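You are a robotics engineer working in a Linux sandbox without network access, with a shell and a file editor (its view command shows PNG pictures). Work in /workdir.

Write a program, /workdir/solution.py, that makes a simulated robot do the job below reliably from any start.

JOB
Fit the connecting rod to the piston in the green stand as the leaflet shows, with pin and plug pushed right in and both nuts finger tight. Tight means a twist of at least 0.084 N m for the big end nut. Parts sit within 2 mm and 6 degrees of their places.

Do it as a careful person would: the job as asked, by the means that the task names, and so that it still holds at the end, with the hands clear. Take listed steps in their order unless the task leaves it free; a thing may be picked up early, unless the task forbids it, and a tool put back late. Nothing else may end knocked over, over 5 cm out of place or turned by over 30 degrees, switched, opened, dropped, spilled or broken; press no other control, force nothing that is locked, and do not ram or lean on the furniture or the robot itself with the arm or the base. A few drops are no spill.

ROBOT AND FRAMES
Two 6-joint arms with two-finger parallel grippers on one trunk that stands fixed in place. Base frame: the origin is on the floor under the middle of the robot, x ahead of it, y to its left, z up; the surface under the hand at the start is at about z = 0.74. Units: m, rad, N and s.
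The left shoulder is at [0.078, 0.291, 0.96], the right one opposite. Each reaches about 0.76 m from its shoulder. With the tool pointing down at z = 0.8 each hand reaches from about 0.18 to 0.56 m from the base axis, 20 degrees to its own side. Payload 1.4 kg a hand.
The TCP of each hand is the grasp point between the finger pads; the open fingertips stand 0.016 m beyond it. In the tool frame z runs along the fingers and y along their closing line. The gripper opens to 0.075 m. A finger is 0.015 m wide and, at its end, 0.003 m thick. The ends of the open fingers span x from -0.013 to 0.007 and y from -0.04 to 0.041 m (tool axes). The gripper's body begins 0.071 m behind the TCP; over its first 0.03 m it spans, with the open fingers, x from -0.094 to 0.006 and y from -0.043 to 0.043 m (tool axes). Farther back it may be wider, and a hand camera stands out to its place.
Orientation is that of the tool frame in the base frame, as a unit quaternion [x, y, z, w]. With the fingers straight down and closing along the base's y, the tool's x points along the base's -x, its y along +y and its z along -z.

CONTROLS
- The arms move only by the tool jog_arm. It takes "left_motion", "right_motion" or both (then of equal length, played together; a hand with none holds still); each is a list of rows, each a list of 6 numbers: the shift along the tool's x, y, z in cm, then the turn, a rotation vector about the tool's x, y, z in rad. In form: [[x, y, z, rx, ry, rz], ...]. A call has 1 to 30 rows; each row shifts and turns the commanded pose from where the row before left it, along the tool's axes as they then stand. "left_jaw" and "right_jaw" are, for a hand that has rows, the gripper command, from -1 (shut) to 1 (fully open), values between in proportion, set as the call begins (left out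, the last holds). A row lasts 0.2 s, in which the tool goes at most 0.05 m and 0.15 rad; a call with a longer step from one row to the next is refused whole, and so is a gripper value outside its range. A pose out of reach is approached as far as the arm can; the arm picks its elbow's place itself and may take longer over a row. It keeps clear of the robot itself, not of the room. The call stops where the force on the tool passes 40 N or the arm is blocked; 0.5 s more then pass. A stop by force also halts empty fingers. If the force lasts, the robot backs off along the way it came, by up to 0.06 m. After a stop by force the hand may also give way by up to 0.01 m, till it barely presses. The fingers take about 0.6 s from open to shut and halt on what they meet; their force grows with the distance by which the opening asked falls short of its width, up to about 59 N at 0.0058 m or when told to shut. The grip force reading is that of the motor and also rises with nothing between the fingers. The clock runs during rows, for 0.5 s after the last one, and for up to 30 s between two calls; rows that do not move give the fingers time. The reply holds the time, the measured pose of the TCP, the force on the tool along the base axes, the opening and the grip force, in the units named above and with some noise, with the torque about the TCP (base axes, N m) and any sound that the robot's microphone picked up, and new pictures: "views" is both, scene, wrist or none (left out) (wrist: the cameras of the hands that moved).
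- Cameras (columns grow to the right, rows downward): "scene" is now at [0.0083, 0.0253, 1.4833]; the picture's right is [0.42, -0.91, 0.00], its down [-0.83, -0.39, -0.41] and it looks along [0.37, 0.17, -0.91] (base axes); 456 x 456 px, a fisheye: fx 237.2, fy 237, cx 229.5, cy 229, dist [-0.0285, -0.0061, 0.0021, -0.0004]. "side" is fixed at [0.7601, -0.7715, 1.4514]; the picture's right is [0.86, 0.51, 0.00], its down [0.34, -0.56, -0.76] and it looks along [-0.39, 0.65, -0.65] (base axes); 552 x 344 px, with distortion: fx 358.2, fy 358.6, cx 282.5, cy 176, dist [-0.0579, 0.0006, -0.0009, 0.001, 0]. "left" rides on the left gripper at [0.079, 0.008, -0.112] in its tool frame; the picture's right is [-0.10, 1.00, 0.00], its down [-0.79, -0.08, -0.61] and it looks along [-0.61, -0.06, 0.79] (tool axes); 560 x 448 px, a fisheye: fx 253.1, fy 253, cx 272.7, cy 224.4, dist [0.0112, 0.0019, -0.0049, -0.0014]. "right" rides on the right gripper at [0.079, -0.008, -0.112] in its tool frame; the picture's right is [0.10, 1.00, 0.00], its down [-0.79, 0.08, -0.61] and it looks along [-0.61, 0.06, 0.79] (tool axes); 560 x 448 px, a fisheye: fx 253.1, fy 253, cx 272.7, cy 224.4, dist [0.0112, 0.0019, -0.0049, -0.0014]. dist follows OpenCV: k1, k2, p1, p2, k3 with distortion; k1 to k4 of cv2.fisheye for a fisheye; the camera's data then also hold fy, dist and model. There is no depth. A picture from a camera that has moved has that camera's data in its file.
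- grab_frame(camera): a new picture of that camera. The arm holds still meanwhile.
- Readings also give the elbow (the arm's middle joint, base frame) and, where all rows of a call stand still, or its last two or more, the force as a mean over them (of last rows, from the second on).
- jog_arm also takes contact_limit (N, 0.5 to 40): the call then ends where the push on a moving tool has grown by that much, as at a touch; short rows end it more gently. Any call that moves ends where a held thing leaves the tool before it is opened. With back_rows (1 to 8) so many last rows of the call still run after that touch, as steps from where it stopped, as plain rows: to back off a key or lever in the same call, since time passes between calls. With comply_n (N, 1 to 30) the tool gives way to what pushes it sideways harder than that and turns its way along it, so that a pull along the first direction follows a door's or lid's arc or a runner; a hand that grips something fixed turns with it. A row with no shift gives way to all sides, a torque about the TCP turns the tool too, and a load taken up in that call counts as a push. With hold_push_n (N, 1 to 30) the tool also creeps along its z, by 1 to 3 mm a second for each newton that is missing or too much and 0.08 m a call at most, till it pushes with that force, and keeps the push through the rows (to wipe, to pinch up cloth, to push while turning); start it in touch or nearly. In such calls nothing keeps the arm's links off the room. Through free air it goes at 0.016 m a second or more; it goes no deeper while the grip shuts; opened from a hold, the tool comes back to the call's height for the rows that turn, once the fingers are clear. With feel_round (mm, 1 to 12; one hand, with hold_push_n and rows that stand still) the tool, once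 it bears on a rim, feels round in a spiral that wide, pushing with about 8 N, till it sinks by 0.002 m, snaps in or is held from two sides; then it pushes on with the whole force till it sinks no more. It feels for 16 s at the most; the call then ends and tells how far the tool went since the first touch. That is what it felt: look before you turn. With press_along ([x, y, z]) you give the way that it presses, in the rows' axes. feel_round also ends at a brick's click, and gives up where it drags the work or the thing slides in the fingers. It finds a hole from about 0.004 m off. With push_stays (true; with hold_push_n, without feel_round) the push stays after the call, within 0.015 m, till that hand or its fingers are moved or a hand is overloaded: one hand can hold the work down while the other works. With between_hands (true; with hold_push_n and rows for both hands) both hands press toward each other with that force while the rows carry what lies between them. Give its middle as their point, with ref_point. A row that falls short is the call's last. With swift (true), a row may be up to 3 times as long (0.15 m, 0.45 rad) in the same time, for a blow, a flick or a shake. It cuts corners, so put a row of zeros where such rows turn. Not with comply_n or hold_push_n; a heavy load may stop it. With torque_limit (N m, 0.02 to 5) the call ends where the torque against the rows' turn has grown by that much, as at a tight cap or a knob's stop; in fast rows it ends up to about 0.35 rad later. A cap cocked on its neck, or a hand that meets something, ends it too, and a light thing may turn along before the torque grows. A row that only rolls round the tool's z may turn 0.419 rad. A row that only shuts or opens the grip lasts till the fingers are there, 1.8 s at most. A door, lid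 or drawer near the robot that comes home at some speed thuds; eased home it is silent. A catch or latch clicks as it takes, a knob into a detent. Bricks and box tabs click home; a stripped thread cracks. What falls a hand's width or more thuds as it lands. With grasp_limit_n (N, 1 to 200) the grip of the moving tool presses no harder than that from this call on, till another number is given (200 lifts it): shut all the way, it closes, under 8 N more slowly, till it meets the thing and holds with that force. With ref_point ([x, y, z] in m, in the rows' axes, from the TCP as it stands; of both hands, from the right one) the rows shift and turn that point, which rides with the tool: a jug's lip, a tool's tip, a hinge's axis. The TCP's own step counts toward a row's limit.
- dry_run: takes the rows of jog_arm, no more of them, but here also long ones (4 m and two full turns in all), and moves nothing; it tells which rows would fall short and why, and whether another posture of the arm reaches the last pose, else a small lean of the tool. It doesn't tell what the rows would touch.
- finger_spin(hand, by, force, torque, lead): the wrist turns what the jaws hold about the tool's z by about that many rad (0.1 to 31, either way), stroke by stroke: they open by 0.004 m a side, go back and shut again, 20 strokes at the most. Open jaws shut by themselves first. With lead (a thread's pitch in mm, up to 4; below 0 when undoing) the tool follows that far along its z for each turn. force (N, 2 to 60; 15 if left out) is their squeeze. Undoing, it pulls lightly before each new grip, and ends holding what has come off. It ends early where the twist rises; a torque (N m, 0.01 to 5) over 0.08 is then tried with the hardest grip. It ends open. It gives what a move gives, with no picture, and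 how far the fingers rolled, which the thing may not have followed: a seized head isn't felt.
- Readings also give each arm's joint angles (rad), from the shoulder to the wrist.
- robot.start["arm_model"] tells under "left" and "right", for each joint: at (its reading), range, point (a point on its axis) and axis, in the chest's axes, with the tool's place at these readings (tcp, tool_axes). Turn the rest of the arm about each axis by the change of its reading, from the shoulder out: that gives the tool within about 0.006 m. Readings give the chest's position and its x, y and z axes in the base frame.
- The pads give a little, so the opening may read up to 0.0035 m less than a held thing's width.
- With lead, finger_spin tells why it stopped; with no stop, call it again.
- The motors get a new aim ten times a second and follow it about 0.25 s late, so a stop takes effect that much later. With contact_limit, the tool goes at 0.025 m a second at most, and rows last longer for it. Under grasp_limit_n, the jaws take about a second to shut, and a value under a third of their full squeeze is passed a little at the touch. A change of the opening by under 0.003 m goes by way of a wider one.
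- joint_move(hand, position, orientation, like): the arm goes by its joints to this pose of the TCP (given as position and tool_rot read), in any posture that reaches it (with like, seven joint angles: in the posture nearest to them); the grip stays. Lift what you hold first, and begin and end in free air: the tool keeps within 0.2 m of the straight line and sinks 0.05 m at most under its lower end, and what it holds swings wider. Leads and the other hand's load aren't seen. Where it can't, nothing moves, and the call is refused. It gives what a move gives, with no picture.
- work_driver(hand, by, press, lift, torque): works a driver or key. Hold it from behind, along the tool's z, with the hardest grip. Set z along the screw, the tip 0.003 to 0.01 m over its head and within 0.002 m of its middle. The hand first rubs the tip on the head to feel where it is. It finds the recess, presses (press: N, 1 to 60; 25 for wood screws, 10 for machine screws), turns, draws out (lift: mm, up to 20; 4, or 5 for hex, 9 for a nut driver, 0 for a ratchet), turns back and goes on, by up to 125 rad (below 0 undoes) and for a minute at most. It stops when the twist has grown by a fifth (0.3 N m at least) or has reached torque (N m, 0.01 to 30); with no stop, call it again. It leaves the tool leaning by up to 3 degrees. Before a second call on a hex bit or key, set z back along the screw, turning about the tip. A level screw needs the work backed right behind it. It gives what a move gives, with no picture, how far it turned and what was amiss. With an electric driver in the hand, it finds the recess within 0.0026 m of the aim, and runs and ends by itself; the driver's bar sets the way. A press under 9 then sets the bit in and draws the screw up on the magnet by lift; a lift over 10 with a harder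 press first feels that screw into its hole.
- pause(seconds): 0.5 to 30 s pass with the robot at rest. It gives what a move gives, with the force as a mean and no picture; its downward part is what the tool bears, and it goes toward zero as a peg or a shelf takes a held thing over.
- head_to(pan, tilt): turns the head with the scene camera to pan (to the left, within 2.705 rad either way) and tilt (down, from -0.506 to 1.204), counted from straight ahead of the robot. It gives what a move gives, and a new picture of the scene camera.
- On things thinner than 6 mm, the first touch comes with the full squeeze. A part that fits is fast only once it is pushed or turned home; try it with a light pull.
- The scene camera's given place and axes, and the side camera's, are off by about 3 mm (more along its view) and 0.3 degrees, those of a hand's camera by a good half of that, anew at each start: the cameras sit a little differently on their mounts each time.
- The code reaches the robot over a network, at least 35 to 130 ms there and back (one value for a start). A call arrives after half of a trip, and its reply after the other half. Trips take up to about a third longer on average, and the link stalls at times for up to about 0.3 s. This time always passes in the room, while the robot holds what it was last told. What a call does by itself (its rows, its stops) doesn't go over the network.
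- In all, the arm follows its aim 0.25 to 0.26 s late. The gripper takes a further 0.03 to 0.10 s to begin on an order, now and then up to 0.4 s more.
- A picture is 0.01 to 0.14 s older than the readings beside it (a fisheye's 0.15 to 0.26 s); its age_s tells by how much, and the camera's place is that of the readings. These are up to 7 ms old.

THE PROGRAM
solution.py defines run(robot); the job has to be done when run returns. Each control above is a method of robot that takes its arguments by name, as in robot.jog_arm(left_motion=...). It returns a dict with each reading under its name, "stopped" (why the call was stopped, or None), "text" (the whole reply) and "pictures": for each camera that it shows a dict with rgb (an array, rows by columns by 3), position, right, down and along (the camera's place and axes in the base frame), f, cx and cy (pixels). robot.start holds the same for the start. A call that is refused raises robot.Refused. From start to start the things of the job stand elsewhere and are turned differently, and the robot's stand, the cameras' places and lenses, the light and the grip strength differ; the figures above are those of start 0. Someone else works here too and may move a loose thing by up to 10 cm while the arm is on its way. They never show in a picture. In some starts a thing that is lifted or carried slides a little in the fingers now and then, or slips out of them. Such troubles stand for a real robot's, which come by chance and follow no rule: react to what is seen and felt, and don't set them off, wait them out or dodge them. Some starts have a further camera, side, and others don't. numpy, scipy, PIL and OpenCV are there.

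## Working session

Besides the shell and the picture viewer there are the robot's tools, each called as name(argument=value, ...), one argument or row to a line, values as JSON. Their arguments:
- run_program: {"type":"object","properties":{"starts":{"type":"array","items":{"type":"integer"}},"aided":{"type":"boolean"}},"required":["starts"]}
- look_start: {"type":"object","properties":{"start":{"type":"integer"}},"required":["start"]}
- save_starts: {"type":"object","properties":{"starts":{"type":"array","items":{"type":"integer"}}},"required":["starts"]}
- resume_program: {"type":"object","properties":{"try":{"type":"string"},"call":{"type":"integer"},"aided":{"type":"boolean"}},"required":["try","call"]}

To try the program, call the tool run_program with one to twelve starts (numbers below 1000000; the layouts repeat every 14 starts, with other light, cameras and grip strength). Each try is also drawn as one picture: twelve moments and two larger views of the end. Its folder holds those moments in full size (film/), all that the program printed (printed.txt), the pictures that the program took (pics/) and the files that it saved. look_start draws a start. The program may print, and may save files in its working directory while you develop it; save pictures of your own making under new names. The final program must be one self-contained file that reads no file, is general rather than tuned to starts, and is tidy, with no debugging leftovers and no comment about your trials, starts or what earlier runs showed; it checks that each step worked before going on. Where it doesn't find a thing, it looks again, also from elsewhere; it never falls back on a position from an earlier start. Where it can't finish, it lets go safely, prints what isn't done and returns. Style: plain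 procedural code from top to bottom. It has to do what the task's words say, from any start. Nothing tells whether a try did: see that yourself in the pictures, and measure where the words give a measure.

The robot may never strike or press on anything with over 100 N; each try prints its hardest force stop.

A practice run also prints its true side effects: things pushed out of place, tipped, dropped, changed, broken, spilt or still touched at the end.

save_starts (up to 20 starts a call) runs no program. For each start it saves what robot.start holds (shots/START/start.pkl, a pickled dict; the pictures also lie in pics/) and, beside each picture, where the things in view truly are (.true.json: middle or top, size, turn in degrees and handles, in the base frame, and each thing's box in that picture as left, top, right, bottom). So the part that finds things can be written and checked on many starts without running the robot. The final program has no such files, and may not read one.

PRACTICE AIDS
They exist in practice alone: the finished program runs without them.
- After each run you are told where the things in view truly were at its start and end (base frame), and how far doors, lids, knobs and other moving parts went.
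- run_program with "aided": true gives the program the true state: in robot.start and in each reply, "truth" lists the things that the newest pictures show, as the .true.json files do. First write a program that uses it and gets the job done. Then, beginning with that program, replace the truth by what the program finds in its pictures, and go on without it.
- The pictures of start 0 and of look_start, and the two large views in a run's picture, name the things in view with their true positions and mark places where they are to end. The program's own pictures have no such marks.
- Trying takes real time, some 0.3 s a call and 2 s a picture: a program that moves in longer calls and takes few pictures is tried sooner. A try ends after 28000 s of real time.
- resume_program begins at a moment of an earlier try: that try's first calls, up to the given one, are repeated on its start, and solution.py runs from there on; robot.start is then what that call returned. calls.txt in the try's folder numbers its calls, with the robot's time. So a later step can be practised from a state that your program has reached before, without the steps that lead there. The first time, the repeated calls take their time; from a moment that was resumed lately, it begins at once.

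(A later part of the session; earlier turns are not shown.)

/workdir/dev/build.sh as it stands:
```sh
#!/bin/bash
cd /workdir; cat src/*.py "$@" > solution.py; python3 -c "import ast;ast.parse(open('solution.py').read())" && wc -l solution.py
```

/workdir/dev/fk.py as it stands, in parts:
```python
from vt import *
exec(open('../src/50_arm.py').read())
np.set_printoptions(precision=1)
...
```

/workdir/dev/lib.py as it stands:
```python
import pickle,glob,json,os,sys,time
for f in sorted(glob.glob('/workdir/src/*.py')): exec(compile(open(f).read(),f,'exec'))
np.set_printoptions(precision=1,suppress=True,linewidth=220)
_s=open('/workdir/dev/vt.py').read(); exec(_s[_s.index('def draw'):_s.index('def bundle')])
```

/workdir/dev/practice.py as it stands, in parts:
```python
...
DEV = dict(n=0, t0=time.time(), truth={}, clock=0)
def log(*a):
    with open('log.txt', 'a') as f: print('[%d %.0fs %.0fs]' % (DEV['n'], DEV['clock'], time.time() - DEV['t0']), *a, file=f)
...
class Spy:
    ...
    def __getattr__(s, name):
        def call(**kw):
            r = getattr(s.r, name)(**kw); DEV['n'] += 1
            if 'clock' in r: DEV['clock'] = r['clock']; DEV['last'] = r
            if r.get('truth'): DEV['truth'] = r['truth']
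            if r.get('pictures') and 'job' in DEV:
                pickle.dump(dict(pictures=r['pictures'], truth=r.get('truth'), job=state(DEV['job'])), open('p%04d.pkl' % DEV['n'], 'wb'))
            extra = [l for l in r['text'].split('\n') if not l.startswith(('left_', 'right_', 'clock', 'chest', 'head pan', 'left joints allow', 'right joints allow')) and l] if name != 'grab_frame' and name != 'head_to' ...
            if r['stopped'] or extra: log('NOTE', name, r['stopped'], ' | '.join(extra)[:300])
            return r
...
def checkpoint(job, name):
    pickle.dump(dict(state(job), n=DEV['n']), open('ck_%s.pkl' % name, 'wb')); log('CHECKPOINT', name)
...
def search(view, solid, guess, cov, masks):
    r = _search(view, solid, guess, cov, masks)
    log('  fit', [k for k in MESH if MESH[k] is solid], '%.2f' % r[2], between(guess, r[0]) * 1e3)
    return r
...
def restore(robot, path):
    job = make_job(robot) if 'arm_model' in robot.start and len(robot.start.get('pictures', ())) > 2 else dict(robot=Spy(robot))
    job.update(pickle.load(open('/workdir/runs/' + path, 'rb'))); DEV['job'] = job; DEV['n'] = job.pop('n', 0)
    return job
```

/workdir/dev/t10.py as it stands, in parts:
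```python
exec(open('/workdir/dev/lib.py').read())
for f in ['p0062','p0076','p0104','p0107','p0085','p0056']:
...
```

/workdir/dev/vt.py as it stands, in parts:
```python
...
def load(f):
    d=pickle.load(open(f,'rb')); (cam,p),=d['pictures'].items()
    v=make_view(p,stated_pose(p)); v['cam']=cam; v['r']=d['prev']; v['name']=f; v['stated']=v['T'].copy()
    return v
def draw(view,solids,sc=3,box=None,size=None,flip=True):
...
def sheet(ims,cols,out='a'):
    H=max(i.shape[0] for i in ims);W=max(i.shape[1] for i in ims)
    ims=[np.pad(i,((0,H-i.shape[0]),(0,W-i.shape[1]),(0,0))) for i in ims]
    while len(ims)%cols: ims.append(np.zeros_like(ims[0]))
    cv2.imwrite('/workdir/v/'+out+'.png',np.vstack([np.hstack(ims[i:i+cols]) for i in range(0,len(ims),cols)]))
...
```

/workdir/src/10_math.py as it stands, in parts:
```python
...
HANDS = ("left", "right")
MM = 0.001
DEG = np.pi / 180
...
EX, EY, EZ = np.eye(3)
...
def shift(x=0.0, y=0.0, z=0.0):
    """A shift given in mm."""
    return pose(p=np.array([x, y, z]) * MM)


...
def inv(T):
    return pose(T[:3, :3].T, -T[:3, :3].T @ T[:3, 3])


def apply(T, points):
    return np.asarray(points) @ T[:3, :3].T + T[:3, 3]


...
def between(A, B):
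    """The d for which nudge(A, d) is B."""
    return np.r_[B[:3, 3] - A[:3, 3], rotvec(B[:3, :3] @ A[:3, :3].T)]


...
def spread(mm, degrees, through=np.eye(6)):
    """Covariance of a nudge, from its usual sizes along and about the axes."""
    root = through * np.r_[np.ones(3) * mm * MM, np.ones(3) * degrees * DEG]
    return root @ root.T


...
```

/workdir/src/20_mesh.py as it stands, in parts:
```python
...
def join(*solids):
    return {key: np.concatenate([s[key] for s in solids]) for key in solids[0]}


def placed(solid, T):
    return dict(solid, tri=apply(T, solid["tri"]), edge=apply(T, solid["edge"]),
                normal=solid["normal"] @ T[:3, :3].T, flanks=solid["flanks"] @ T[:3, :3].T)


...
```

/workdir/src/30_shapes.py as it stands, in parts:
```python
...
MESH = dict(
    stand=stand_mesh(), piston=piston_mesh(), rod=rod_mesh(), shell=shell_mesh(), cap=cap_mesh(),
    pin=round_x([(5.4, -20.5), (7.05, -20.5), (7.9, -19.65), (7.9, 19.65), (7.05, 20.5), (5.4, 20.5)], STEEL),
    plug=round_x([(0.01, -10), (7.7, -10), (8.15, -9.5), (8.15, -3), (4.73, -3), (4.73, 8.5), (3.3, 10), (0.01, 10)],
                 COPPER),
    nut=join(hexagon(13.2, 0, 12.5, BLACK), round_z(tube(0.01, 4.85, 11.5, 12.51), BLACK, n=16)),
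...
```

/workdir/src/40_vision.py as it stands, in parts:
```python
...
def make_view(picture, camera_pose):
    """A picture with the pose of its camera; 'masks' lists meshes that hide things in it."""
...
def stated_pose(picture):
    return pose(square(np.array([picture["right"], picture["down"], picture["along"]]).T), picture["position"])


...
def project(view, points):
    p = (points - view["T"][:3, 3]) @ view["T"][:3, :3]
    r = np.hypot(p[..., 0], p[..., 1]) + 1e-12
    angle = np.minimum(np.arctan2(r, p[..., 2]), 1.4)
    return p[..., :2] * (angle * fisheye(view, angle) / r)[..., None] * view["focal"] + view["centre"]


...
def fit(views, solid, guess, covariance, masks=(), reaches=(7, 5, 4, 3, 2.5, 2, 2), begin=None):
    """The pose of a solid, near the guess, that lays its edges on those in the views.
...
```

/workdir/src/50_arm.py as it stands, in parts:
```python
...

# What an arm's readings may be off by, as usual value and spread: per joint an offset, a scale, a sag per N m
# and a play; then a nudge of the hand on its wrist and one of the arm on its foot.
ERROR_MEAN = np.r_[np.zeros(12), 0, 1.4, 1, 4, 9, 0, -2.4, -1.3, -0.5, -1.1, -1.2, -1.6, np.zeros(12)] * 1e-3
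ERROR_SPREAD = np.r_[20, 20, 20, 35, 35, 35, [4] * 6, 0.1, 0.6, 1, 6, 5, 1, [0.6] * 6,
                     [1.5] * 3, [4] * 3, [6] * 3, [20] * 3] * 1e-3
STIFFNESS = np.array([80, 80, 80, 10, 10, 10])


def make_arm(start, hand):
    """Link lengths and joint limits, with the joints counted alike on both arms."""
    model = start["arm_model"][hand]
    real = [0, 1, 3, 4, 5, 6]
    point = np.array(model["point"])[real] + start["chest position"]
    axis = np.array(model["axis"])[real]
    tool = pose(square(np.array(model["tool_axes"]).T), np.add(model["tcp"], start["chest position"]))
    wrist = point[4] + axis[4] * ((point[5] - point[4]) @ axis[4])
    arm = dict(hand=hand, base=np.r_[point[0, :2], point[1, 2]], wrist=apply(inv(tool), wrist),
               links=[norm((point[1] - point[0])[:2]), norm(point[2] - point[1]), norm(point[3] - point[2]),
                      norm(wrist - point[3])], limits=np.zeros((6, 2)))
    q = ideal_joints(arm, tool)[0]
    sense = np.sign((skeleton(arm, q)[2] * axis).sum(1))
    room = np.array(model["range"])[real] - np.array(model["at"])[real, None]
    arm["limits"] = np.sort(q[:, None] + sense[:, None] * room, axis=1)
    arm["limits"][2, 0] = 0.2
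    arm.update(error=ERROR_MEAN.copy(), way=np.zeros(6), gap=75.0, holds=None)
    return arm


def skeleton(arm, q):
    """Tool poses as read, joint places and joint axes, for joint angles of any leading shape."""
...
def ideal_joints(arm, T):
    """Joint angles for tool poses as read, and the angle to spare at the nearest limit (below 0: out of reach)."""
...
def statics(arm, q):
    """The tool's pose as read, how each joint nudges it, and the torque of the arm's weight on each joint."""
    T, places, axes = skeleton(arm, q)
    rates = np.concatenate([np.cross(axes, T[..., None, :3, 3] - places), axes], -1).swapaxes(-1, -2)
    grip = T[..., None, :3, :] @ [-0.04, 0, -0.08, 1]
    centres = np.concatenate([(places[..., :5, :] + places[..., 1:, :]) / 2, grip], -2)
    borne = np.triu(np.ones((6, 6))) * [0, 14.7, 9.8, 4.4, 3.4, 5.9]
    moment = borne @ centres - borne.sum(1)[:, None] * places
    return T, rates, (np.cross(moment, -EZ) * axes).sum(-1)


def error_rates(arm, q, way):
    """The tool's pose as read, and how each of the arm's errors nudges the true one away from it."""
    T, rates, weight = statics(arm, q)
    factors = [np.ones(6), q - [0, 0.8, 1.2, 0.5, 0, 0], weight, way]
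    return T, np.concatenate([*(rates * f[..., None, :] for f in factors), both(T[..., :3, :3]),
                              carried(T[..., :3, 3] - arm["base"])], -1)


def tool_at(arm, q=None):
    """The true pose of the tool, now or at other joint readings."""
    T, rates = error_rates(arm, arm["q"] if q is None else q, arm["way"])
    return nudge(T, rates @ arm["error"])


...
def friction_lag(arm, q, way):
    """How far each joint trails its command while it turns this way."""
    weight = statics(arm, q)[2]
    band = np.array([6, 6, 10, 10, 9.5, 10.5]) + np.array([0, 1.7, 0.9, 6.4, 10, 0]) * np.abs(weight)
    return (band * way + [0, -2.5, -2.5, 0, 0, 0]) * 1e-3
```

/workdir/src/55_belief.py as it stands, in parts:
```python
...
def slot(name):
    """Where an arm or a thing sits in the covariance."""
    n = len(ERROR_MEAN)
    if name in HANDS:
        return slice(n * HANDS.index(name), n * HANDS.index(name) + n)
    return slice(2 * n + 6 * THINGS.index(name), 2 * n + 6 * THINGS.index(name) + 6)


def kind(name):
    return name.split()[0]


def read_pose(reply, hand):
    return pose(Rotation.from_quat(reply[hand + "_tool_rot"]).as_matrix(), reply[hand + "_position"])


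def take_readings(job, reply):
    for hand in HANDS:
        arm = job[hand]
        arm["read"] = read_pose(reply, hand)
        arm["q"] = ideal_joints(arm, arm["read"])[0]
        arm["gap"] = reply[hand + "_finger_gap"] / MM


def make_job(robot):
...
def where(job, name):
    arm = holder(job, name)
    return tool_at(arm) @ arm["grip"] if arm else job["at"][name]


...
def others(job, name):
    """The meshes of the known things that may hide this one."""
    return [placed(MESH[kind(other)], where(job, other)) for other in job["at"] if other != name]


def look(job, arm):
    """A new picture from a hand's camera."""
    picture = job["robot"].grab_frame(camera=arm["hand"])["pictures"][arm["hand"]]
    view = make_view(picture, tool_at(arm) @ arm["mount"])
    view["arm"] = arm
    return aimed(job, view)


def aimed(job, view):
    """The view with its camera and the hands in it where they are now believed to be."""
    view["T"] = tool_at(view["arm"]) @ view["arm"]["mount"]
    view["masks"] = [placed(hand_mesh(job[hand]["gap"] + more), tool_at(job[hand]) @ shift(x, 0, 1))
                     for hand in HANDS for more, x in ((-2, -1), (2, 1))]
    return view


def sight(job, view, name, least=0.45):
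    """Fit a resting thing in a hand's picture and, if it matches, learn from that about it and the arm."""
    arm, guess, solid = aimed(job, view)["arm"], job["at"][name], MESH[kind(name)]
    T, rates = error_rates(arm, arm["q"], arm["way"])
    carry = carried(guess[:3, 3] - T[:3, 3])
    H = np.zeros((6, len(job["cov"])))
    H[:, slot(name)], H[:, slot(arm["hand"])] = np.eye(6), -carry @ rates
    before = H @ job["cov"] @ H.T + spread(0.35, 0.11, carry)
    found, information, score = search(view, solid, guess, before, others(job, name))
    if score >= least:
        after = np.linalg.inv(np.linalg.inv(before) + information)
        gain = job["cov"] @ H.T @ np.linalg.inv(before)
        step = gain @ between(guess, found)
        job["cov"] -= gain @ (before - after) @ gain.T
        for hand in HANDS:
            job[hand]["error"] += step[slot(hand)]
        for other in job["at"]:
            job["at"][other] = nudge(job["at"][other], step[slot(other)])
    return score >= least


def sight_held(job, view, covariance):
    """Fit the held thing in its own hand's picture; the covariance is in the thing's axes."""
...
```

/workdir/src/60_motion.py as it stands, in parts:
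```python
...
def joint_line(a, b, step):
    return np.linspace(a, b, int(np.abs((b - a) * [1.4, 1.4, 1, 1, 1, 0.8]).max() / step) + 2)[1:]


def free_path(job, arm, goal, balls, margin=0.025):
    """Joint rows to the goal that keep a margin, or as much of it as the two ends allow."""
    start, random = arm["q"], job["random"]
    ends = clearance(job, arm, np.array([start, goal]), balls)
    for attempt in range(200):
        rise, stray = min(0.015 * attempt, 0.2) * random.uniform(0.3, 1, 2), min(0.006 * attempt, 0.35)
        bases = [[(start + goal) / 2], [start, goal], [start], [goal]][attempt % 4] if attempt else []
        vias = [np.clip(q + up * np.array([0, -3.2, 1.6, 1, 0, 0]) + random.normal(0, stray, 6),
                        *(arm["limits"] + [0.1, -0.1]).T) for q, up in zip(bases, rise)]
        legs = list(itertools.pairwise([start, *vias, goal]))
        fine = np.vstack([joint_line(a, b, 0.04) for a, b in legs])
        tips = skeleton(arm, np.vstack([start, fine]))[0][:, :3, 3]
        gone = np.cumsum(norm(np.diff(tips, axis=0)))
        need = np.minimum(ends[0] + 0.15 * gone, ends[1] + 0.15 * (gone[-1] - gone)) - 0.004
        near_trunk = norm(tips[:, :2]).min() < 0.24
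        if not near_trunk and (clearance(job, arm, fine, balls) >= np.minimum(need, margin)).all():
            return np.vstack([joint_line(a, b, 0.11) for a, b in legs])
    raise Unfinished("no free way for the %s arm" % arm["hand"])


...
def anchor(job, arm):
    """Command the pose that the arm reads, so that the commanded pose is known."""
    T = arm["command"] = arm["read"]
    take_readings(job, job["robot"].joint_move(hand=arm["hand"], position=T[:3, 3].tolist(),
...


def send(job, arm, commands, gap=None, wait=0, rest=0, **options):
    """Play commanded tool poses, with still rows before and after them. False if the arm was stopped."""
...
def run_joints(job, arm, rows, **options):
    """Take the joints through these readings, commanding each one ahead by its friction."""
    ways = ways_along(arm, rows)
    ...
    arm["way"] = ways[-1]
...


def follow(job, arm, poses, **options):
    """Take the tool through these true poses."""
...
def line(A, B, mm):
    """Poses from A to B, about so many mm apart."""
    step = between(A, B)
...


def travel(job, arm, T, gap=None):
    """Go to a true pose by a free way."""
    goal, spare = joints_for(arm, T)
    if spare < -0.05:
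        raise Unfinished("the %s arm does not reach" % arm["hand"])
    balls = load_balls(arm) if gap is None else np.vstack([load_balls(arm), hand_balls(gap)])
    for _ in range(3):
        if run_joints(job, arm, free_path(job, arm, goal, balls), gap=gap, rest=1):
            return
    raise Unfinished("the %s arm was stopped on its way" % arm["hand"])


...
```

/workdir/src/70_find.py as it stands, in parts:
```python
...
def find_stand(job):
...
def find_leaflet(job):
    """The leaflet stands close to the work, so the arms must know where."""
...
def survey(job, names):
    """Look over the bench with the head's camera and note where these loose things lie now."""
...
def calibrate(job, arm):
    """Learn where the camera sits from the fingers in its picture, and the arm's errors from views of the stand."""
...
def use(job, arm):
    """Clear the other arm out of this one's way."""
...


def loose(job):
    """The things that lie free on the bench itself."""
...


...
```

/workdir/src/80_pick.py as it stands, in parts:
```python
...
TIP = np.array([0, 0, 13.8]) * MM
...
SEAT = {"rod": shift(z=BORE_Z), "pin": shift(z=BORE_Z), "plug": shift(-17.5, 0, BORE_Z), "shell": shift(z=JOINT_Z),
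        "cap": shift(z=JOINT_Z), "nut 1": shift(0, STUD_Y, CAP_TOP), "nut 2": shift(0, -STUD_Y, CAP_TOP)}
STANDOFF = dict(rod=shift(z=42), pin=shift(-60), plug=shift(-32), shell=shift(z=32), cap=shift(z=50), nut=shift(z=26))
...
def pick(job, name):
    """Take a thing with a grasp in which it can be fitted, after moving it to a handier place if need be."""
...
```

View /workdir/runs/009_start10/film.png

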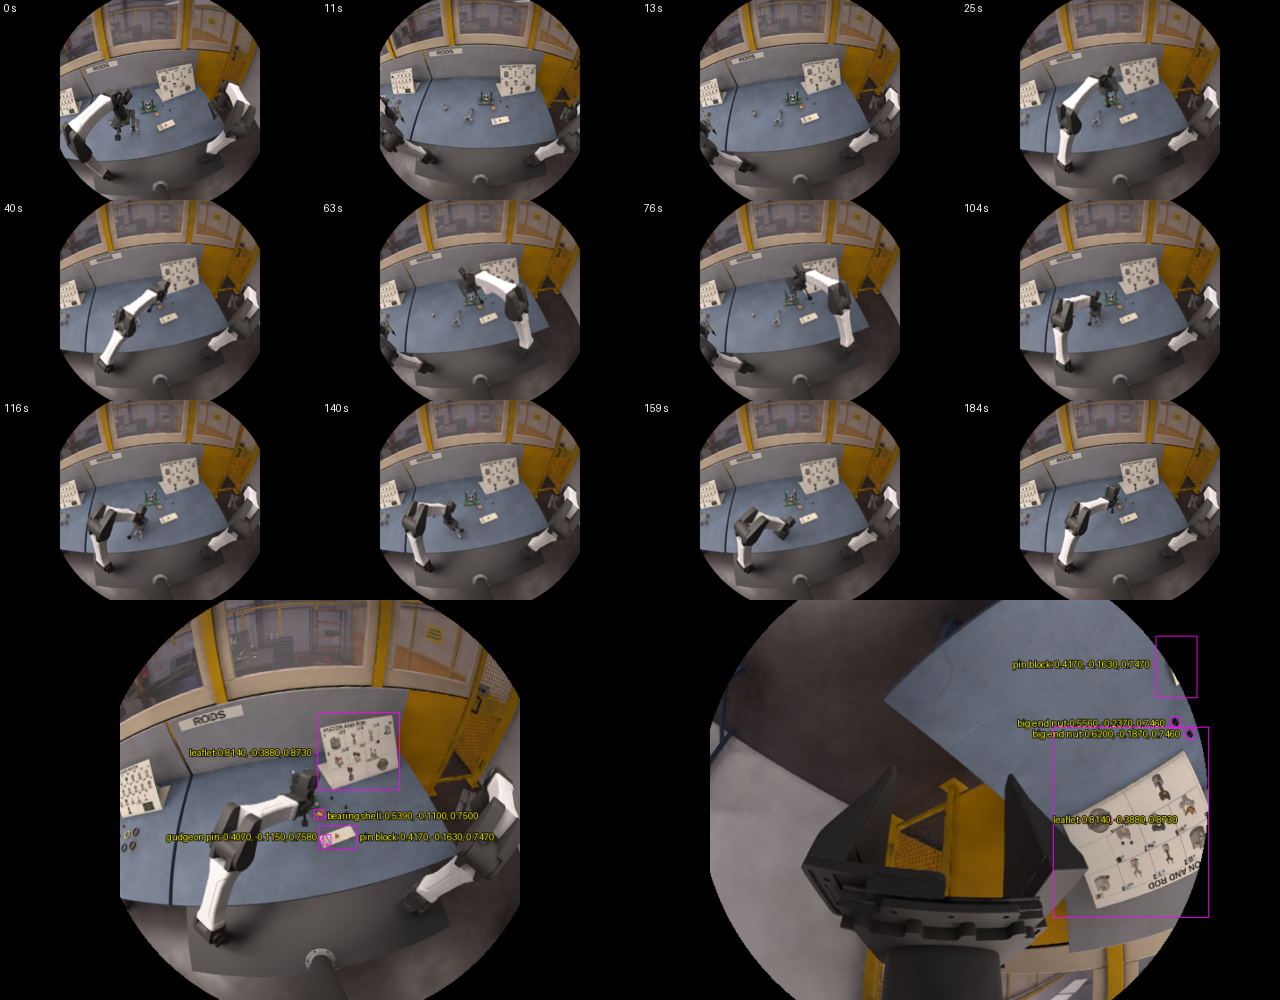

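```bash
cd /workdir; python3 - <<'EOF'
import re
def sub(f,a,b):
    s=open(f).read(); assert s.count(a)==1,(f,a,s.count(a)); open(f,'w').write(s.replace(a,b))
f='src/50_arm.py'
sub(f,'''per joint an offset, a scale, a sag per N m
# and a play; then a nudge of the hand on its wrist and one of the arm on its foot.
ERROR_MEAN = np.r_[np.zeros(12), 0, 1.4, 1, 4, 9, 0, -2.4, -1.3, -0.5, -1.1, -1.2, -1.6, np.zeros(12)] * 1e-3
ERROR_SPREAD = np.r_[20, 20, 20, 35, 35, 35, [4] * 6, 0.1, 0.6, 1, 6, 5, 1, [0.6] * 6,
                     [1.5] * 3, [4] * 3, [6] * 3, [20] * 3] * 1e-3
STIFFNESS = np.array([80, 80, 80, 10, 10, 10])
''','''per joint a part that wanders as it
# turns, an offset, a scale, a sag per N m and a play; then a nudge of the hand and one of the whole arm.
ERROR_MEAN = np.r_[np.zeros(18), 0, 1.4, 0.6, 5, 9, 0, -2.3, -1.2, -0.4, -0.8, -1.5, -1.5, np.zeros(12)] * 1e-3
ERROR_SPREAD = np.r_[1, 0.6, 0.8, 1.5, 1.5, 1.5, 20, 20, 20, 35, 35, 45, [4] * 6, 0.1, 0.5, 0.7, 4, 3, 1, [0.5] * 6,
                     [1.5] * 3, [4] * 3, [7] * 3, [20] * 3] * 1e-3
STIFFNESS = np.array([80, 80, 80, 10, 10, 10])
WEIGHT = dict(rod=2.0, cap=1.2)
''')
sub(f,'''    return T, rates, (np.cross(moment, -EZ) * axes).sum(-1)
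''','''    return T, rates, (np.cross(moment, -EZ) * axes).sum(-1) - WEIGHT.get(arm["holds"], 0) * rates[..., 2, :]
''')
sub(f,'''factors = [np.ones(6), q''','''factors = [np.ones(6), np.ones(6), q''')
sub(f,'''    """How far each joint trails its command while it turns this way."""
    weight = statics(arm, q)[2]
''','''    """How far each joint trails its command while it turns this way, the sag under a load included."""
    _, rates, weight = statics(arm, q)
''')
sub(f,'''    return (band * way + [0, -2.5, -2.5, 0, 0, 0]) * 1e-3
''','''    return (band * way + [0, -2.5, -2.5, 0, 0, 0]) * 1e-3 + WEIGHT.get(arm["holds"], 0) * rates[..., 2, :] / STIFFNESS
''')
sub(f,'''    arm.update(error=ERROR_MEAN.copy(), way''','''    arm.update(q=q, error=ERROR_MEAN.copy(), way''')
f='src/55_belief.py'
sub(f,'''        arm["q"] = ideal_joints(arm, arm["read"])[0]
''','''        q = ideal_joints(arm, arm["read"])[0]
        wander(job, arm, np.exp(-np.abs(q - arm["q"]) / 0.15))
        arm["q"] = q
''')
sub(f,'''def take_readings(''','''def wander(job, arm, kept):
    """Of each joint's wandering error, keep this share and let the rest be unknown again."""
    at = slot(arm["hand"]).start + np.arange(6)
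    arm["error"][:6] *= kept
    job["cov"][at] *= kept[:, None]
    job["cov"][:, at] *= kept
    job["cov"][at, at] += (1 - kept ** 2) * ERROR_SPREAD[:6] ** 2


def take_readings(''')
sub(f,'''def look(job, arm):
    """A new picture from a hand's camera."""
''','''def settle(job, arm):
    """Wait until the arm has come to rest."""
    for _ in range(5):
        before = arm["q"]
        take_readings(job, job["robot"].pause(seconds=0.5))
        if np.abs(arm["q"] - before).max() < 0.005:
            return


def look(job, arm):
    """A new picture from a hand's camera."""
    settle(job, arm)
''')
sub(f,'''def sight(job, view, name, least=0.45):''','''def sight(job, view, name, least=0.5):''')
sub(f,'''    before = H @ job["cov"] @ H.T + spread(0.35, 0.11, carry)
    found, information, score = search(view, solid, guess, before, others(job, name))
    if score >= least:
''','''    before = H @ job["cov"] @ H.T + spread(0.2, 0.06, carry)
    found, information, score = search(view, solid, guess, before, others(job, name))
    if score < 0.62:
        begin = search(view, solid, guess, before + spread(2.5, 0.3, carry), others(job, name))[0]
        again = fit([view], solid, guess, before, others(job, name), (2.5, 2, 2), begin)
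        found, information, score = max((found, information, score), again, key=lambda f: f[2])
    if score >= least:
''')
f='src/60_motion.py'
sub(f,'''            return np.vstack([joint_line(a, b, 0.11) for a, b in legs])
''','''            return np.vstack([joint_line(a, b, 0.11) for a, b in legs])
''')
sub(f,'''        if run_joints(job, arm, free_path(job, arm, goal, balls), gap=gap, rest=1):
''','''        rows = np.vstack([arm["q"], free_path(job, arm, goal, balls)])
        eased = goal + np.outer([0.45, 0.15, 0.04, 0], rows[-2] - goal)
        if run_joints(job, arm, np.vstack([rows[1:-1], eased]), gap=gap, rest=1):
''')
EOF
cat > dev/ed.py <<'EOF'
def sub(f,a,b):
    f='/workdir/'+f; s=open(f).read(); assert s.count(a)==1,(f,a,s.count(a)); open(f,'w').write(s.replace(a,b))
def redef(f,name,text):
    """replace a top-level function"""
    import re
    f='/workdir/'+f; s=open(f).read(); m=re.search(r'^def %s\(.*?(?=^\S|\Z)'%name,s,re.S|re.M); assert m,name
    open(f,'w').write(s[:m.start()]+(text.strip('\n')+'\n\n\n' if text.strip() else '')+s[m.end():])
EOF
cat > src/90_fit.py <<'EOF'
# ---------------------------------------------------------------- fitting the parts

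def seat(job, name):
    """Where a part belongs, going by the part that carries it."""
    if name == "rod":
        return job["at"]["stand"] @ SEAT[name]
    if name in ("pin", "plug"):
        return job["at"]["piston"] @ SEAT[name]
    return job["at"]["rod"] @ inv(SEAT["rod"]) @ SEAT[name]


def misfit(job, name, point=np.zeros(3)):
    """How far a point of a part is from its place, in mm along the stand's axes."""
    return (apply(inv(seat(job, name)) @ where(job, name), point) - point) / MM


def sight_work(job, arm):
    """Take a picture at the stand and learn from all that it shows there."""
    view = look(job, arm)
    for name in ["stand", "piston"] + job["fitted"][:1]:
        sight(job, view, name)
    return view


def offer(job, arm, offset, point):
    """Bring the held part to an offset from its seat, checking it against the stand in pictures on the way."""
    name = arm["holds"]
    travel(job, arm, seat(job, name) @ STANDOFF[kind(name)] @ inv(arm["grip"]))
    if not sight_held(job, sight_work(job, arm), spread(1.5, [2, 5, 2])):
        return False
    log('hover', misfit(job, name, point), lag(arm))
    follow(job, arm, line(tool_at(arm), seat(job, name) @ offset @ inv(arm["grip"]), 3))
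    sight_held(job, sight_work(job, arm), spread(0.5, 1))
    log('near', misfit(job, name, point), between(seat(job, name), where(job, name))[3:] / DEG, lag(arm))
    return True


EOF
cat >> dev/practice.py <<'EOF'
def lag(arm):
    return 'lag %s way %s' % ((ideal_joints(arm, arm['command'])[0] - arm['q'] - friction_lag(arm, arm['q'], arm['way'])) * 1e3, arm['way'])
def truth(job, word):
    return [(t['name'], t.get('middle')) for t in DEV['truth'] if word in t['name']] if isinstance(DEV['truth'], list) else {k: v for k, v in DEV['truth'].items() if word in k}
def force(arm):
    r = DEV['last']; return np.array(r.get(arm['hand'] + '_mean force', r[arm['hand'] + '_ft_force']))
import traceback
def guarded(f):
    def run(robot):
        try: f(robot)
        except Exception: log(traceback.format_exc())
    return run
EOF
cat > dev/x2.py <<'EOF'
@guarded
def run(robot):
    job = make_job(robot)
    for h in HANDS: anchor(job, job[h])
    find_stand(job); find_leaflet(job); survey(job, loose(job))
    for h in HANDS: calibrate(job, use(job, job[h]))
    checkpoint(job, 'cal')
    arm = pick(job, 'rod')
    checkpoint(job, 'rod')
    p = np.array([0, 0, 0.09])
    offer(job, arm, shift(z=30), p)
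    checkpoint(job, 'hover')
EOF
dev/build.sh dev/practice.py dev/x2.py; python3 -c "
import pickle;P=pickle.load(open('runs/010_start0/p0014.pkl','rb'));print(str(P['truth'])[:600])"
```

```text
1538 solution.py
[{'name': 'connecting rod', 'centre': [0.432, 0.104, 0.749], 'size': [0.066, 0.019, 0.158], 'yaw': -76.0, 'tilt': 90, 'foot_top_z': [0.74, 0.759]}, {'name': 'gudgeon pin', 'centre': [0.45, -0.119, 0.758], 'size': [0.016, 0.016, 0.041], 'yaw': -76.0, 'tilt': 90, 'foot_top_z': [0.75, 0.766]}, {'name': 'pin plug', 'centre': [0.462, -0.163, 0.758], 'size': [0.016, 0.016, 0.02], 'yaw': -76.0, 'tilt': 90, 'foot_top_z': [0.749, 0.766]}, {'name': 'bearing shell', 'centre': [0.437, -0.025, 0.75], 'size': [0.04, 0.025, 0.02], 'yaw': 27.0, 'tilt': 0, 'foot_top_z': [0.74, 0.76]}, {'name': 'rod cap', 'cent
```

run_program(
  starts=[0,2],
  aided=true,
)

```text
start 0: the program ran to its end; ended at 228 s after 136 calls; force stops 0; side effects: cr rod is still touched; picture: runs/011_start0/film.png
truly, at the start (base frame, m): connecting rod middle [0.432, 0.104, 0.749], turned -76.0 degrees; gudgeon pin middle [0.45, -0.119, 0.758], turned -76.0 degrees; pin plug middle [0.462, -0.163, 0.758], turned -76.0 degrees; bearing shell middle [0.437, -0.025, 0.75], turned 27.0 degrees; rod cap middle [0.402, 0.307, 0.752], turned -13.0 degrees; big end nut middle [0.645, -0.196, 0.746], turned 20.0 degrees; big end nut middle [0.617, -0.313, 0.746], turned 2.0 degrees; engine piston middle [0.57, 0.0, 0.781], turned -90.0 degrees; pin block middle [0.462, -0.167, 0.747], turned -76.0 degrees
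truly, at the end (base frame, m): connecting rod middle [0.568, 0.001, 0.878], turned 89.0 degrees; gudgeon pin middle [0.45, -0.119, 0.758], turned -76.0 degrees; pin plug middle [0.462, -0.163, 0.758], turned -76.0 degrees; bearing shell middle [0.437, -0.025, 0.75], turned 27.0 degrees; rod cap middle [0.402, 0.307, 0.752], turned -13.0 degrees; big end nut middle [0.645, -0.196, 0.746], turned 20.0 degrees; big end nut middle [0.617, -0.313, 0.746], turned 2.0 degrees; engine piston middle [0.57, 0.0, 0.781], turned -90.0 degrees; pin block middle [0.462, -0.167, 0.747], turned -76.0 degrees; leaflet middle [0.798, -0.243, 0.873], turned -93.0 degrees

start 2: the program ran to its end; ended at 207 s after 113 calls; force stops 0; side effects: cr rod is still touched; picture: runs/011_start2/film.png
truly, at the start (base frame, m): connecting rod middle [0.411, 0.254, 0.749], turned -76.0 degrees; gudgeon pin middle [0.365, -0.002, 0.758], turned -65.0 degrees; pin plug middle [0.385, -0.043, 0.758], turned -65.0 degrees; bearing shell middle [0.309, 0.02, 0.75], turned -62.0 degrees; rod cap middle [0.493, 0.14, 0.752], turned 133.0 degrees; big end nut middle [0.551, -0.01, 0.746], turned -55.0 degrees; big end nut middle [0.621, -0.073, 0.746], turned 149.0 degrees; pin block middle [0.386, -0.047, 0.747], turned -65.0 degrees; engine piston middle [0.57, 0.1, 0.781], turned -90.0 degrees
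truly, at the end (base frame, m): connecting rod middle [0.569, 0.101, 0.876], turned 88.0 degrees; gudgeon pin middle [0.365, -0.002, 0.758], turned -65.0 degrees; pin plug middle [0.385, -0.043, 0.758], turned -65.0 degrees; bearing shell middle [0.309, 0.02, 0.75], turned -62.0 degrees; rod cap middle [0.493, 0.14, 0.752], turned 133.0 degrees; big end nut middle [0.551, -0.01, 0.746], turned -55.0 degrees; big end nut middle [0.621, -0.073, 0.746], turned 149.0 degrees; engine piston middle [0.57, 0.1, 0.781], turned -90.0 degrees; pin block middle [0.386, -0.047, 0.747], turned -65.0 degrees; leaflet middle [0.791, -0.142, 0.873], turned -91.0 degrees
```

```bash
cd /workdir; grep -v survey runs/011_start0/log.txt; tail -32 runs/011_start2/log.txt; cat > dev/pv.py <<'EOF'
# usage: pv.py dir n [n...] [names=a,b] [zoom=name] [raw=1]: overlays of beliefs
exec(open('/workdir/dev/lib.py').read())
log=print
o=dict(a.split('=') for a in sys.argv if '=' in a); A=[a for a in sys.argv[1:] if '=' not in a]
ims=[]; size=tuple(map(int,o.get('size','600x500').split('x')))
for n in A:
    if 'start' in n: d=n; continue
    P=pickle.load(open(f'runs/{d}/p{int(n):04d}.pkl','rb')); job=P['job']
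    hand=[h for h in P['pictures']][0]; pic=P['pictures'][hand]
    if hand=='scene': v=make_view(pic,stated_pose(pic))
    else:
        arm=job[hand]; v=make_view(pic,None); v['arm']=arm; aimed(job,v)
        for nm in o.get('sight','').split(','):
            if nm=='held': sight_held(job,v,spread(1.5,[2,5,2]))
            elif nm: sight(job,v,nm.replace('_',' '))
        aimed(job,v)
    names=[x.replace('_',' ') for x in o.get('names','stand').split(',')]
    box=None
    if 'zoom' in o:
        if o['zoom']=='all': box=[0,0,*v['image'].shape[1::-1]]
        else:
            z=o['zoom'].replace('_',' '); px=project(v,placed(MESH[kind(z)],where(job,z))['edge'][:,0]); m=float(o.get('m',25)); box=[*(px.min(0)-m),*(px.max(0)+m)]
    sol=[placed(MESH[kind(x)],where(job,x)) for x in names]
    if 'raw' in o: sol=[placed(MESH['nut'],shift(0,0,5000))]
    ims.append(draw(v,sol,box=box,size=size,flip=hand!='scene'))
sheet(ims,int(o.get('cols',2)))
EOF
ls runs/011_start0 runs/011_start2 | tail -50 | tr '\n' ' '
```

```text
[16 23s 40s] mount 40.0 [ 1.  -1.   1.6] 0.7931565825400364
[16 23s 40s] mount 75.0 [ 0.3 -1.   2.2] 0.7483685982001983
[20 30s 50s]   fit ['stand'] 0.71 [ -1.7   0.5 -12.9  32.6  33.7  -8.6]
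[23 34s 57s]   fit ['stand'] 0.75 [-0.4 -1.   1.2  2.7  3.2  1.5]
[26 39s 64s]   fit ['stand'] 0.72 [ 0.5  0.1 -0.2  3.4 -2.6 -0.9]
[29 45s 73s]   fit ['stand'] 0.76 [ 1.1 -0.1  1.2 -0.5 -5.3  0.6]
[32 52s 81s]   fit ['stand'] 0.73 [-0.3 -0.1  0.2 -0.1  1.3 -0.3]
[35 56s 89s]   fit ['stand'] 0.79 [ 0.4  1.7 -0.3  1.7 -0.1  4.9]
[38 62s 96s]   fit ['stand'] 0.73 [ 1.3  0.2  0.3 -0.3 -1.5  2. ]
[41 67s 104s]   fit ['stand'] 0.75 [-0.3 -0.2 -0.1  0.3  0.2 -1.6]
[48 78s 119s] mount 40.0 [-0.1 -0.4 -3.6] 0.5309838223311694
[48 78s 119s] mount 75.0 [-1.8 -0.  -1. ] 0.5873033849849969
[51 85s 129s]   fit ['stand'] 0.70 [ 1.8  5.6 -2.8 31.5  4.1 39.9]
[54 89s 135s]   fit ['stand'] 0.70 [ 0.3 -0.3  1.  -0.6 -0.7  0.7]
[57 94s 144s]   fit ['stand'] 0.68 [ 1.5 -0.2 -0.9 -4.4 -4.3  1.6]
[60 98s 151s]   fit ['stand'] 0.74 [-1.7 -0.5  0.4  5.2 -0.5 -2.7]
[63 103s 157s]   fit ['stand'] 0.69 [-0.4  0.6 -0.7  0.4  0.2  1.1]
[66 109s 166s]   fit ['stand'] 0.71 [ 0.8 -0.2  0.9  2.5 -2.2 -1.4]
[69 116s 174s]   fit ['stand'] 0.69 [-0.  -0.6 -0.1 -0.8  0.   0.3]
[72 122s 183s]   fit ['stand'] 0.70 [-0.1  1.2  0.1  0.2 -0.   1.5]
[72 122s 183s] CHECKPOINT cal
[76 134s 196s] recognise rod 2 0.8622318427014887
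[76 134s 197s]   fit ['rod'] 0.86 [ 0.  -0.   0.1  0.8 -2.3 -0.2]
[76 134s 197s] plan rod left (array([386.4,  69.6, 748.8]), array([-0.9,  0.5,  0. ]))
[79 139s 203s]   fit ['rod'] 0.77 [ 1.3 -0.3  0.2  0.2 -5.  -1.5]
[83 144s 209s]   trim True 3 [-0.4 -0.4  0.4]
[86 148s 214s] grasp rod left 18.4 [-0.5  0.   0.3  0.   0.   0. ]
[88 150s 218s]   fit ['rod'] 0.78 [ 0.1 -0.7  0.  -8.3 -3.  -4.4]
[96 165s 238s] recognise rod 2 0.8818350030863042
[96 165s 238s]   fit ['rod'] 0.87 [ 0.  -0.   0.   1.4 -0.4 -0.1]
[96 165s 239s] plan rod left (array([366.7, 153.6, 749. ]), array([-0.6, -0.8,  0. ]))
[99 173s 248s]   fit ['rod'] 0.74 [ 0.7 -1.2  0.6  0.1 -4.4 -3.2]
[102 176s 251s]   trim True 2 [-0.5  0.   0.3]
[105 181s 257s] grasp rod left 18.2 [-0.2  0.   0.4  0.   0.   0. ]
[107 182s 261s]   fit ['rod'] 0.75 [-0.1 -0.7  0.8  7.4 -9.8 -6.3]
[115 196s 279s] recognise rod 2 0.8683899388744241
[115 196s 279s]   fit ['rod'] 0.87 [-0.   0.   0.1  0.6 -0.2  0.1]
[115 196s 279s] plan rod left None
[118 204s 288s]   fit ['rod'] 0.81 [ 1.3 -0.7 -0.3  2.2 -2.9 -0.4]
[124 210s 296s]   trim True 5 [0.3 0.3 0.7]
[127 215s 303s] grasp rod left 18.2 [-5.4  0.   3.2  0.   0.   0. ]
[130 217s 309s]   fit ['rod'] 0.83 [ -0.8  -0.3  -0.8 -28.   37.9   0.2]
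[130 217s 309s] CHECKPOINT rod
[133 224s 320s]   fit ['stand'] 0.72 [ 0.   0.8 -0.7  1.3  1.9  2.4]
[133 224s 320s]   fit ['piston'] 0.59 [ 0.2 -0.1 -0.  -0.8  0.7  0.1]
[133 224s 320s]   fit ['piston'] 0.60 [ 0.3 -0.2 -0.2 -3.1  3.2  0.7]
[133 224s 321s]   fit ['rod'] 0.64 [  0.7  -0.2  -0.7  -6.4 -20.1  22.7]
[133 224s 321s] hover [-4.9 -1.3 34.9] lag [  1.3  -4.4   2.5 -34.   -5.8   1.5] way [ 1.  1. -1. -1. -1. -1.]
[136 228s 328s]   fit ['stand'] 0.74 [-0.3  0.6 -0.1  1.9  0.6  1.3]
[136 228s 328s]   fit ['piston'] 0.62 [-0.1  0.2 -0.   0.   0.3  1.7]
[136 228s 328s]   fit ['rod'] 0.59 [ 0.1  0.1 -0.1  1.2 -2.4  9.4]
[136 228s 328s] near [-1.9  0.6 25.7] [0.9 0.7 0.3] lag [  1.1  -1.9  -0.6 -18.2   0.4  -4.4] way [ 1.   1.   0.5 -1.   1.   1. ]
[136 228s 328s] CHECKPOINT hover
[55 102s 153s]   fit ['stand'] 0.78 [  0.4  -2.4   1.    0.7 -12.2  -9.8]
[58 108s 162s]   fit ['stand'] 0.82 [-2.1  0.3 -1.1 -0.3  2.7  0.3]
[61 112s 167s]   fit ['stand'] 0.84 [-1.1  0.9  0.1  3.1  1.7 -0.3]
[64 117s 175s]   fit ['stand'] 0.76 [ 1.   1.6 -0.1  2.8  0.8 -0.3]
[67 123s 183s]   fit ['stand'] 0.73 [ 0.1 -0.7 -0.5 -2.1 -2.4 -0.3]
[70 129s 191s]   fit ['stand'] 0.77 [ 0.   0.4 -0.1 -1.1 -1.3  2. ]
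[73 135s 199s]   fit ['stand'] 0.78 [ 0.7  0.3  0.2 -3.8 -1.3  0.8]
[73 135s 199s] CHECKPOINT cal
[78 148s 214s] recognise rod 2 0.8727157138138822
[78 148s 214s]   fit ['rod'] 0.87 [-0.   0.  -0.2 -1.3 -0.3  0.3]
[78 148s 215s] plan rod left (array([347.4, 311.8, 747.1]), array([-0.3, -1. ,  0. ]))
[81 154s 222s]   fit ['rod'] 0.78 [ 1.3  0.5  0.6  0.8 -3.9 -1.1]
[83 157s 225s]   trim True 1 [-0.3  0.3 -0.6]
[86 162s 231s] grasp rod left 18.3 [ 0.   0.  -0.7  0.   0.   0. ]
[88 163s 235s]   fit ['rod'] 0.80 [  0.1  -0.1   0.2 -11.3  -8.8   0.4]
[96 178s 253s] recognise rod 2 0.8728519229667984
[96 178s 253s]   fit ['rod'] 0.87 [ 0.  -0.  -0.1 -0.9  0.3 -0.2]
[96 178s 253s] plan rod left None
[99 186s 263s]   fit ['rod'] 0.78 [ 1.8 -0.  -0.3  2.3 -2.1  1.8]
[100 188s 265s]   trim True 0 [0.5 0.2 0.6]
[103 193s 271s] grasp rod left 18.2 [-3.5  0.   1.4  0.   0.   0. ]
[106 195s 277s]   fit ['rod'] 0.74 [ -0.7  -0.9  -0.2 -13.9  18.9   2.8]
[106 195s 277s] CHECKPOINT rod
[110 204s 291s]   fit ['stand'] 0.73 [ 0.   0.3  0.6  0.3 -1.2  0.7]
[110 204s 291s]   fit ['piston'] 0.65 [ 0.3 -0.  -0.1 -1.4  0.7 -5.6]
[110 204s 291s]   fit ['rod'] 0.60 [-2.6  0.1 -1.  -2.1 36.5 33.1]
[110 204s 291s] hover [-2.6 -0.9 33.6] lag [ -1.4  -2.   -3.5 -25.8 -10.7 -12. ] way [ 1.  1. -1. -1. -1.  1.]
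[113 206s 299s]   fit ['stand'] 0.74 [-0.5  0.5 -0.4  2.1  0.8 -0.6]
[113 206s 299s]   fit ['piston'] 0.71 [-0.4  0.  -0.   0.2  0.7  1.2]
[113 206s 299s]   fit ['rod'] 0.61 [-0.2 -0.   0.  -1.4  3.9  8.1]
[113 206s 299s] near [-0.9  1.2 23.8] [0.6 1.5 0.2] lag [ -2.8  -4.6  -0.3 -21.   -8.   -3.6] way [ 1.  1.  1. -1.  1.  1.]
[113 206s 299s] CHECKPOINT hover
p0136.pkl pics printed.txt solution.py  runs/011_start2: calls.txt ck_cal.pkl ck_hover.pkl ck_rod.pkl film film.png log.txt p0005.pkl p0006.pkl p0007.pkl p0008.pkl p0009.pkl p0010.pkl p0013.pkl p0016.pkl p0019.pkl p0022.pkl p0025.pkl p0028.pkl p0033.pkl p0036.pkl p0039.pkl p0042.pkl p0046.pkl p0049.pkl p0052.pkl p0055.pkl p0058.pkl p0061.pkl p0064.pkl p0067.pkl p0070.pkl p0073.pkl p0078.pkl p0081.pkl p0088.pkl p0096.pkl p0099.pkl p0106.pkl p0110.pkl p0113.pkl pics printed.txt solution.py 
```

```bash
cd /workdir; cat > dev/t10.py <<'EOF'
exec(open('/workdir/dev/lib.py').read())
np.set_printoptions(precision=3)
for f in ['011_start0/p0118','011_start0/p0130','011_start0/p0133','011_start0/p0136','011_start2/p0110','009_start10/p0107']:
    job=pickle.load(open(f'runs/{f}.pkl','rb'))['job']; arm=job['left']
    qc=ideal_joints(arm,arm['command'])[0]; lag=friction_lag(arm,arm['q'],arm['way'])
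    print(f,arm['holds'],arm['q'],np.round((qc-arm['q'])*1e3),np.round(lag*1e3),statics(arm,arm['q'])[2])
print(arm['limits'].T)
EOF
python3 dev/t10.py; python3 dev/pv.py 011_start0 130 136 names=stand,piston,rod zoom=all size=700x560
```

```text
011_start0/p0118 None [-0.899  0.645  1.678  0.939 -0.332  1.316] [ -6. -27.  16. -19. -17.  16.] [ -6. -22.  10. -11. -11.  10.] [ 0.     8.158  3.263 -0.165  0.186  0.001]
011_start0/p0130 rod [-0.897  0.637  1.672  0.955 -0.342  1.314] [  7. -37. -17.  14.  -5.  -5.] [  6. -31. -19.  19.  -6. -11.] [ 0.     8.758  3.602 -0.242  0.381  0.004]
011_start0/p0133 rod [-0.695  0.75   1.385 -0.006 -0.641 -0.314] [  7.   5. -25. -85. -27.  -9.] [  6.  10. -27. -51. -21. -10.] [ 0.    11.685  5.771  1.381  0.252 -0.004]
011_start0/p0136 rod [-0.684  0.769  1.388 -0.027 -0.617 -0.297] [  7.   8.  -6. -69.   3.   6.] [  6.  10.  -5. -51.   3.  11.] [ 0.    11.746  5.717  1.388  0.244 -0.005]
011_start2/p0110 rod [-0.542  0.527  1.822 -0.4   -0.52  -0.188] [  5.   5. -30. -84. -27.  -1.] [  6.   7. -27. -58. -17.  11.] [ 0.     9.635  5.276  1.576  0.148 -0.001]
009_start10/p0107 rod [-0.688  0.99   0.99   0.124 -0.596 -0.362] [  8.  19. -34. -44. -22.   7.] [  6.  11. -28. -53. -20.  10.] [ 0.    13.446  6.194  1.426  0.224  0.004]
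[[-3.019 -1.536  0.2   -1.296 -1.536 -2.059]
 [ 2.583  2.059  2.814  1.776  1.536  2.06 ]]
```

View /workdir/v/a.png

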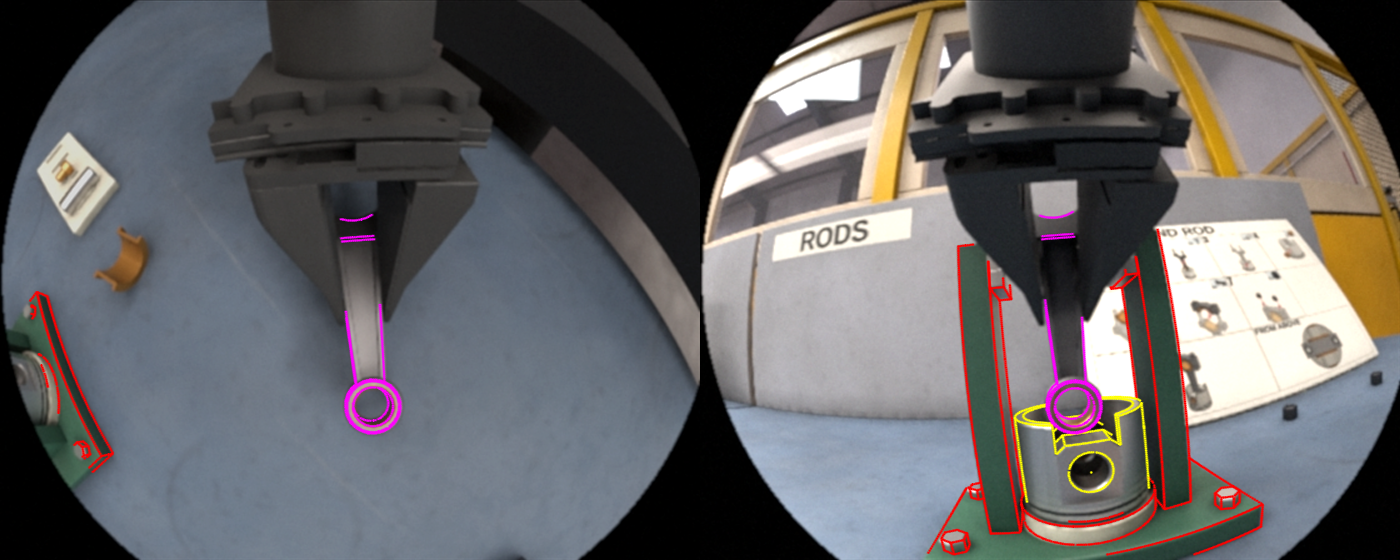

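```bash
cd /workdir; python3 - <<'EOF'
exec(open('dev/ed.py').read())
sub('dev/practice.py',"""            if r.get('truth'):""","""            if 'clock' in r and 'job' in DEV: trace(DEV['job'], name, kw, r)
            if r.get('truth'):""")
sub('dev/practice.py',"""[(t['name'], t.get('middle')) for t in DEV['truth'] if word in t['name']] if isinstance(DEV['truth'], list) else {k: v for k, v in DEV['truth'].items() if word in k}""",
"""[(t['name'], t['centre'], t['yaw'], t['tilt']) for t in DEV['truth'] if word in t['name']]""")
open('dev/practice.py','a').write('''def trace(job, name, kw, r):
    h = DEV['hand'] = next((k.split('_')[0] for k in kw if k.endswith('_motion')), DEV.get('hand', 'left'))
    if 'stand' not in job.get('at', ()): return
    arm = job[h]; q = ideal_joints(arm, read_pose(r, h))[0]; T = inv(job['at']['stand']) @ tool_at(arm, q)
    f = lambda v, p='%.0f': ' '.join(p % x for x in v)
    with open('trace.txt', 'a') as o:
        print(DEV['n'], name[0] + str(len(kw.get(h + '_motion', ''))), h[0], 'tip', f(apply(T, TIP) * 1e3, '%.1f'), '| dq', f((q - arm['q']) * 1e3), '| e', f((ideal_joints(arm, arm['command'])[0] - q) * 1e3),
              '| g %.1f %.0f' % (r[h + '_finger_gap'] * 1e3, r[h + '_finger_force']), '| F', f(r.get(h + '_mean force', r[h + '_ft_force'])), file=o)
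''')
sub('src/50_arm.py','WEIGHT = dict(rod=2.0, cap=1.2)','WEIGHT = dict(rod=2.7, cap=1.4)')
sub('src/50_arm.py','''    return (band * way + [0, -2.5, -2.5, 0, 0, 0]) * 1e-3 + WEIGHT.get(arm["holds"], 0) * rates[..., 2, :] / STIFFNESS
''','''    sag = arm["sag"] + WEIGHT.get(arm["holds"], 0) * rates[..., 2, :] / STIFFNESS
    return (band * way + [0, -2.5, -2.5, 0, 0, 0]) * 1e-3 + sag
''')
sub('src/50_arm.py','way=np.zeros(6), gap','way=np.zeros(6), sag=np.zeros(6), gap')
EOF
cat > dev/x4.py <<'EOF'
@guarded
def run(robot):
    job = restore(robot, '011_start0/ck_hover.pkl')
    for h in HANDS: job[h]['sag'] = np.zeros(6)
    arm = job['left']
    T0 = shift(z=15) @ tool_at(arm)
    follow(job, arm, line(tool_at(arm), T0, 3)); settle(job, arm); settle(job, arm)
    # probe each joint's band: ramp the command in small steps either way
    qc = ideal_joints(arm, arm['command'])[0]
    for j, st, ns in ((3, 0.008, (8, -9, 4)), (1, -0.008, (8, -7, 3)), (4, 0.006, (6, -7, 3))):
        for n in ns:
            for _ in range(abs(n)):
                qc[j] += st * np.sign(n); send(job, arm, skeleton(arm, qc[None])[0], rest=1)
            settle(job, arm)
EOF
dev/build.sh dev/practice.py dev/x4.py
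```

```text
1550 solution.py
```

resume_program(
  try="011_start0",
  call=136,
  aided=true,
)

```text
start 0: the program ran to its end; ended at 294 s after 67 calls; force stops 0; side effects: cr rod is still touched; picture: runs/012_start0/film.png
truly, at the start (base frame, m): connecting rod middle [0.432, 0.104, 0.749], turned -76.0 degrees; gudgeon pin middle [0.45, -0.119, 0.758], turned -76.0 degrees; pin plug middle [0.462, -0.163, 0.758], turned -76.0 degrees; bearing shell middle [0.437, -0.025, 0.75], turned 27.0 degrees; rod cap middle [0.402, 0.307, 0.752], turned -13.0 degrees; big end nut middle [0.645, -0.196, 0.746], turned 20.0 degrees; big end nut middle [0.617, -0.313, 0.746], turned 2.0 degrees; engine piston middle [0.57, 0.0, 0.781], turned -90.0 degrees; pin block middle [0.462, -0.167, 0.747], turned -76.0 degrees
truly, at the end (base frame, m): connecting rod middle [0.568, -0.001, 0.921], turned 88.0 degrees; gudgeon pin middle [0.45, -0.119, 0.758], turned -76.0 degrees; pin plug middle [0.462, -0.163, 0.758], turned -76.0 degrees; bearing shell middle [0.437, -0.025, 0.75], turned 27.0 degrees; rod cap middle [0.402, 0.307, 0.752], turned -13.0 degrees; big end nut middle [0.645, -0.196, 0.746], turned 20.0 degrees; big end nut middle [0.617, -0.313, 0.746], turned 2.0 degrees; engine piston middle [0.57, 0.0, 0.781], turned -90.0 degrees; pin block middle [0.462, -0.167, 0.747], turned -76.0 degrees; leaflet middle [0.798, -0.243, 0.873], turned -93.0 degrees
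```

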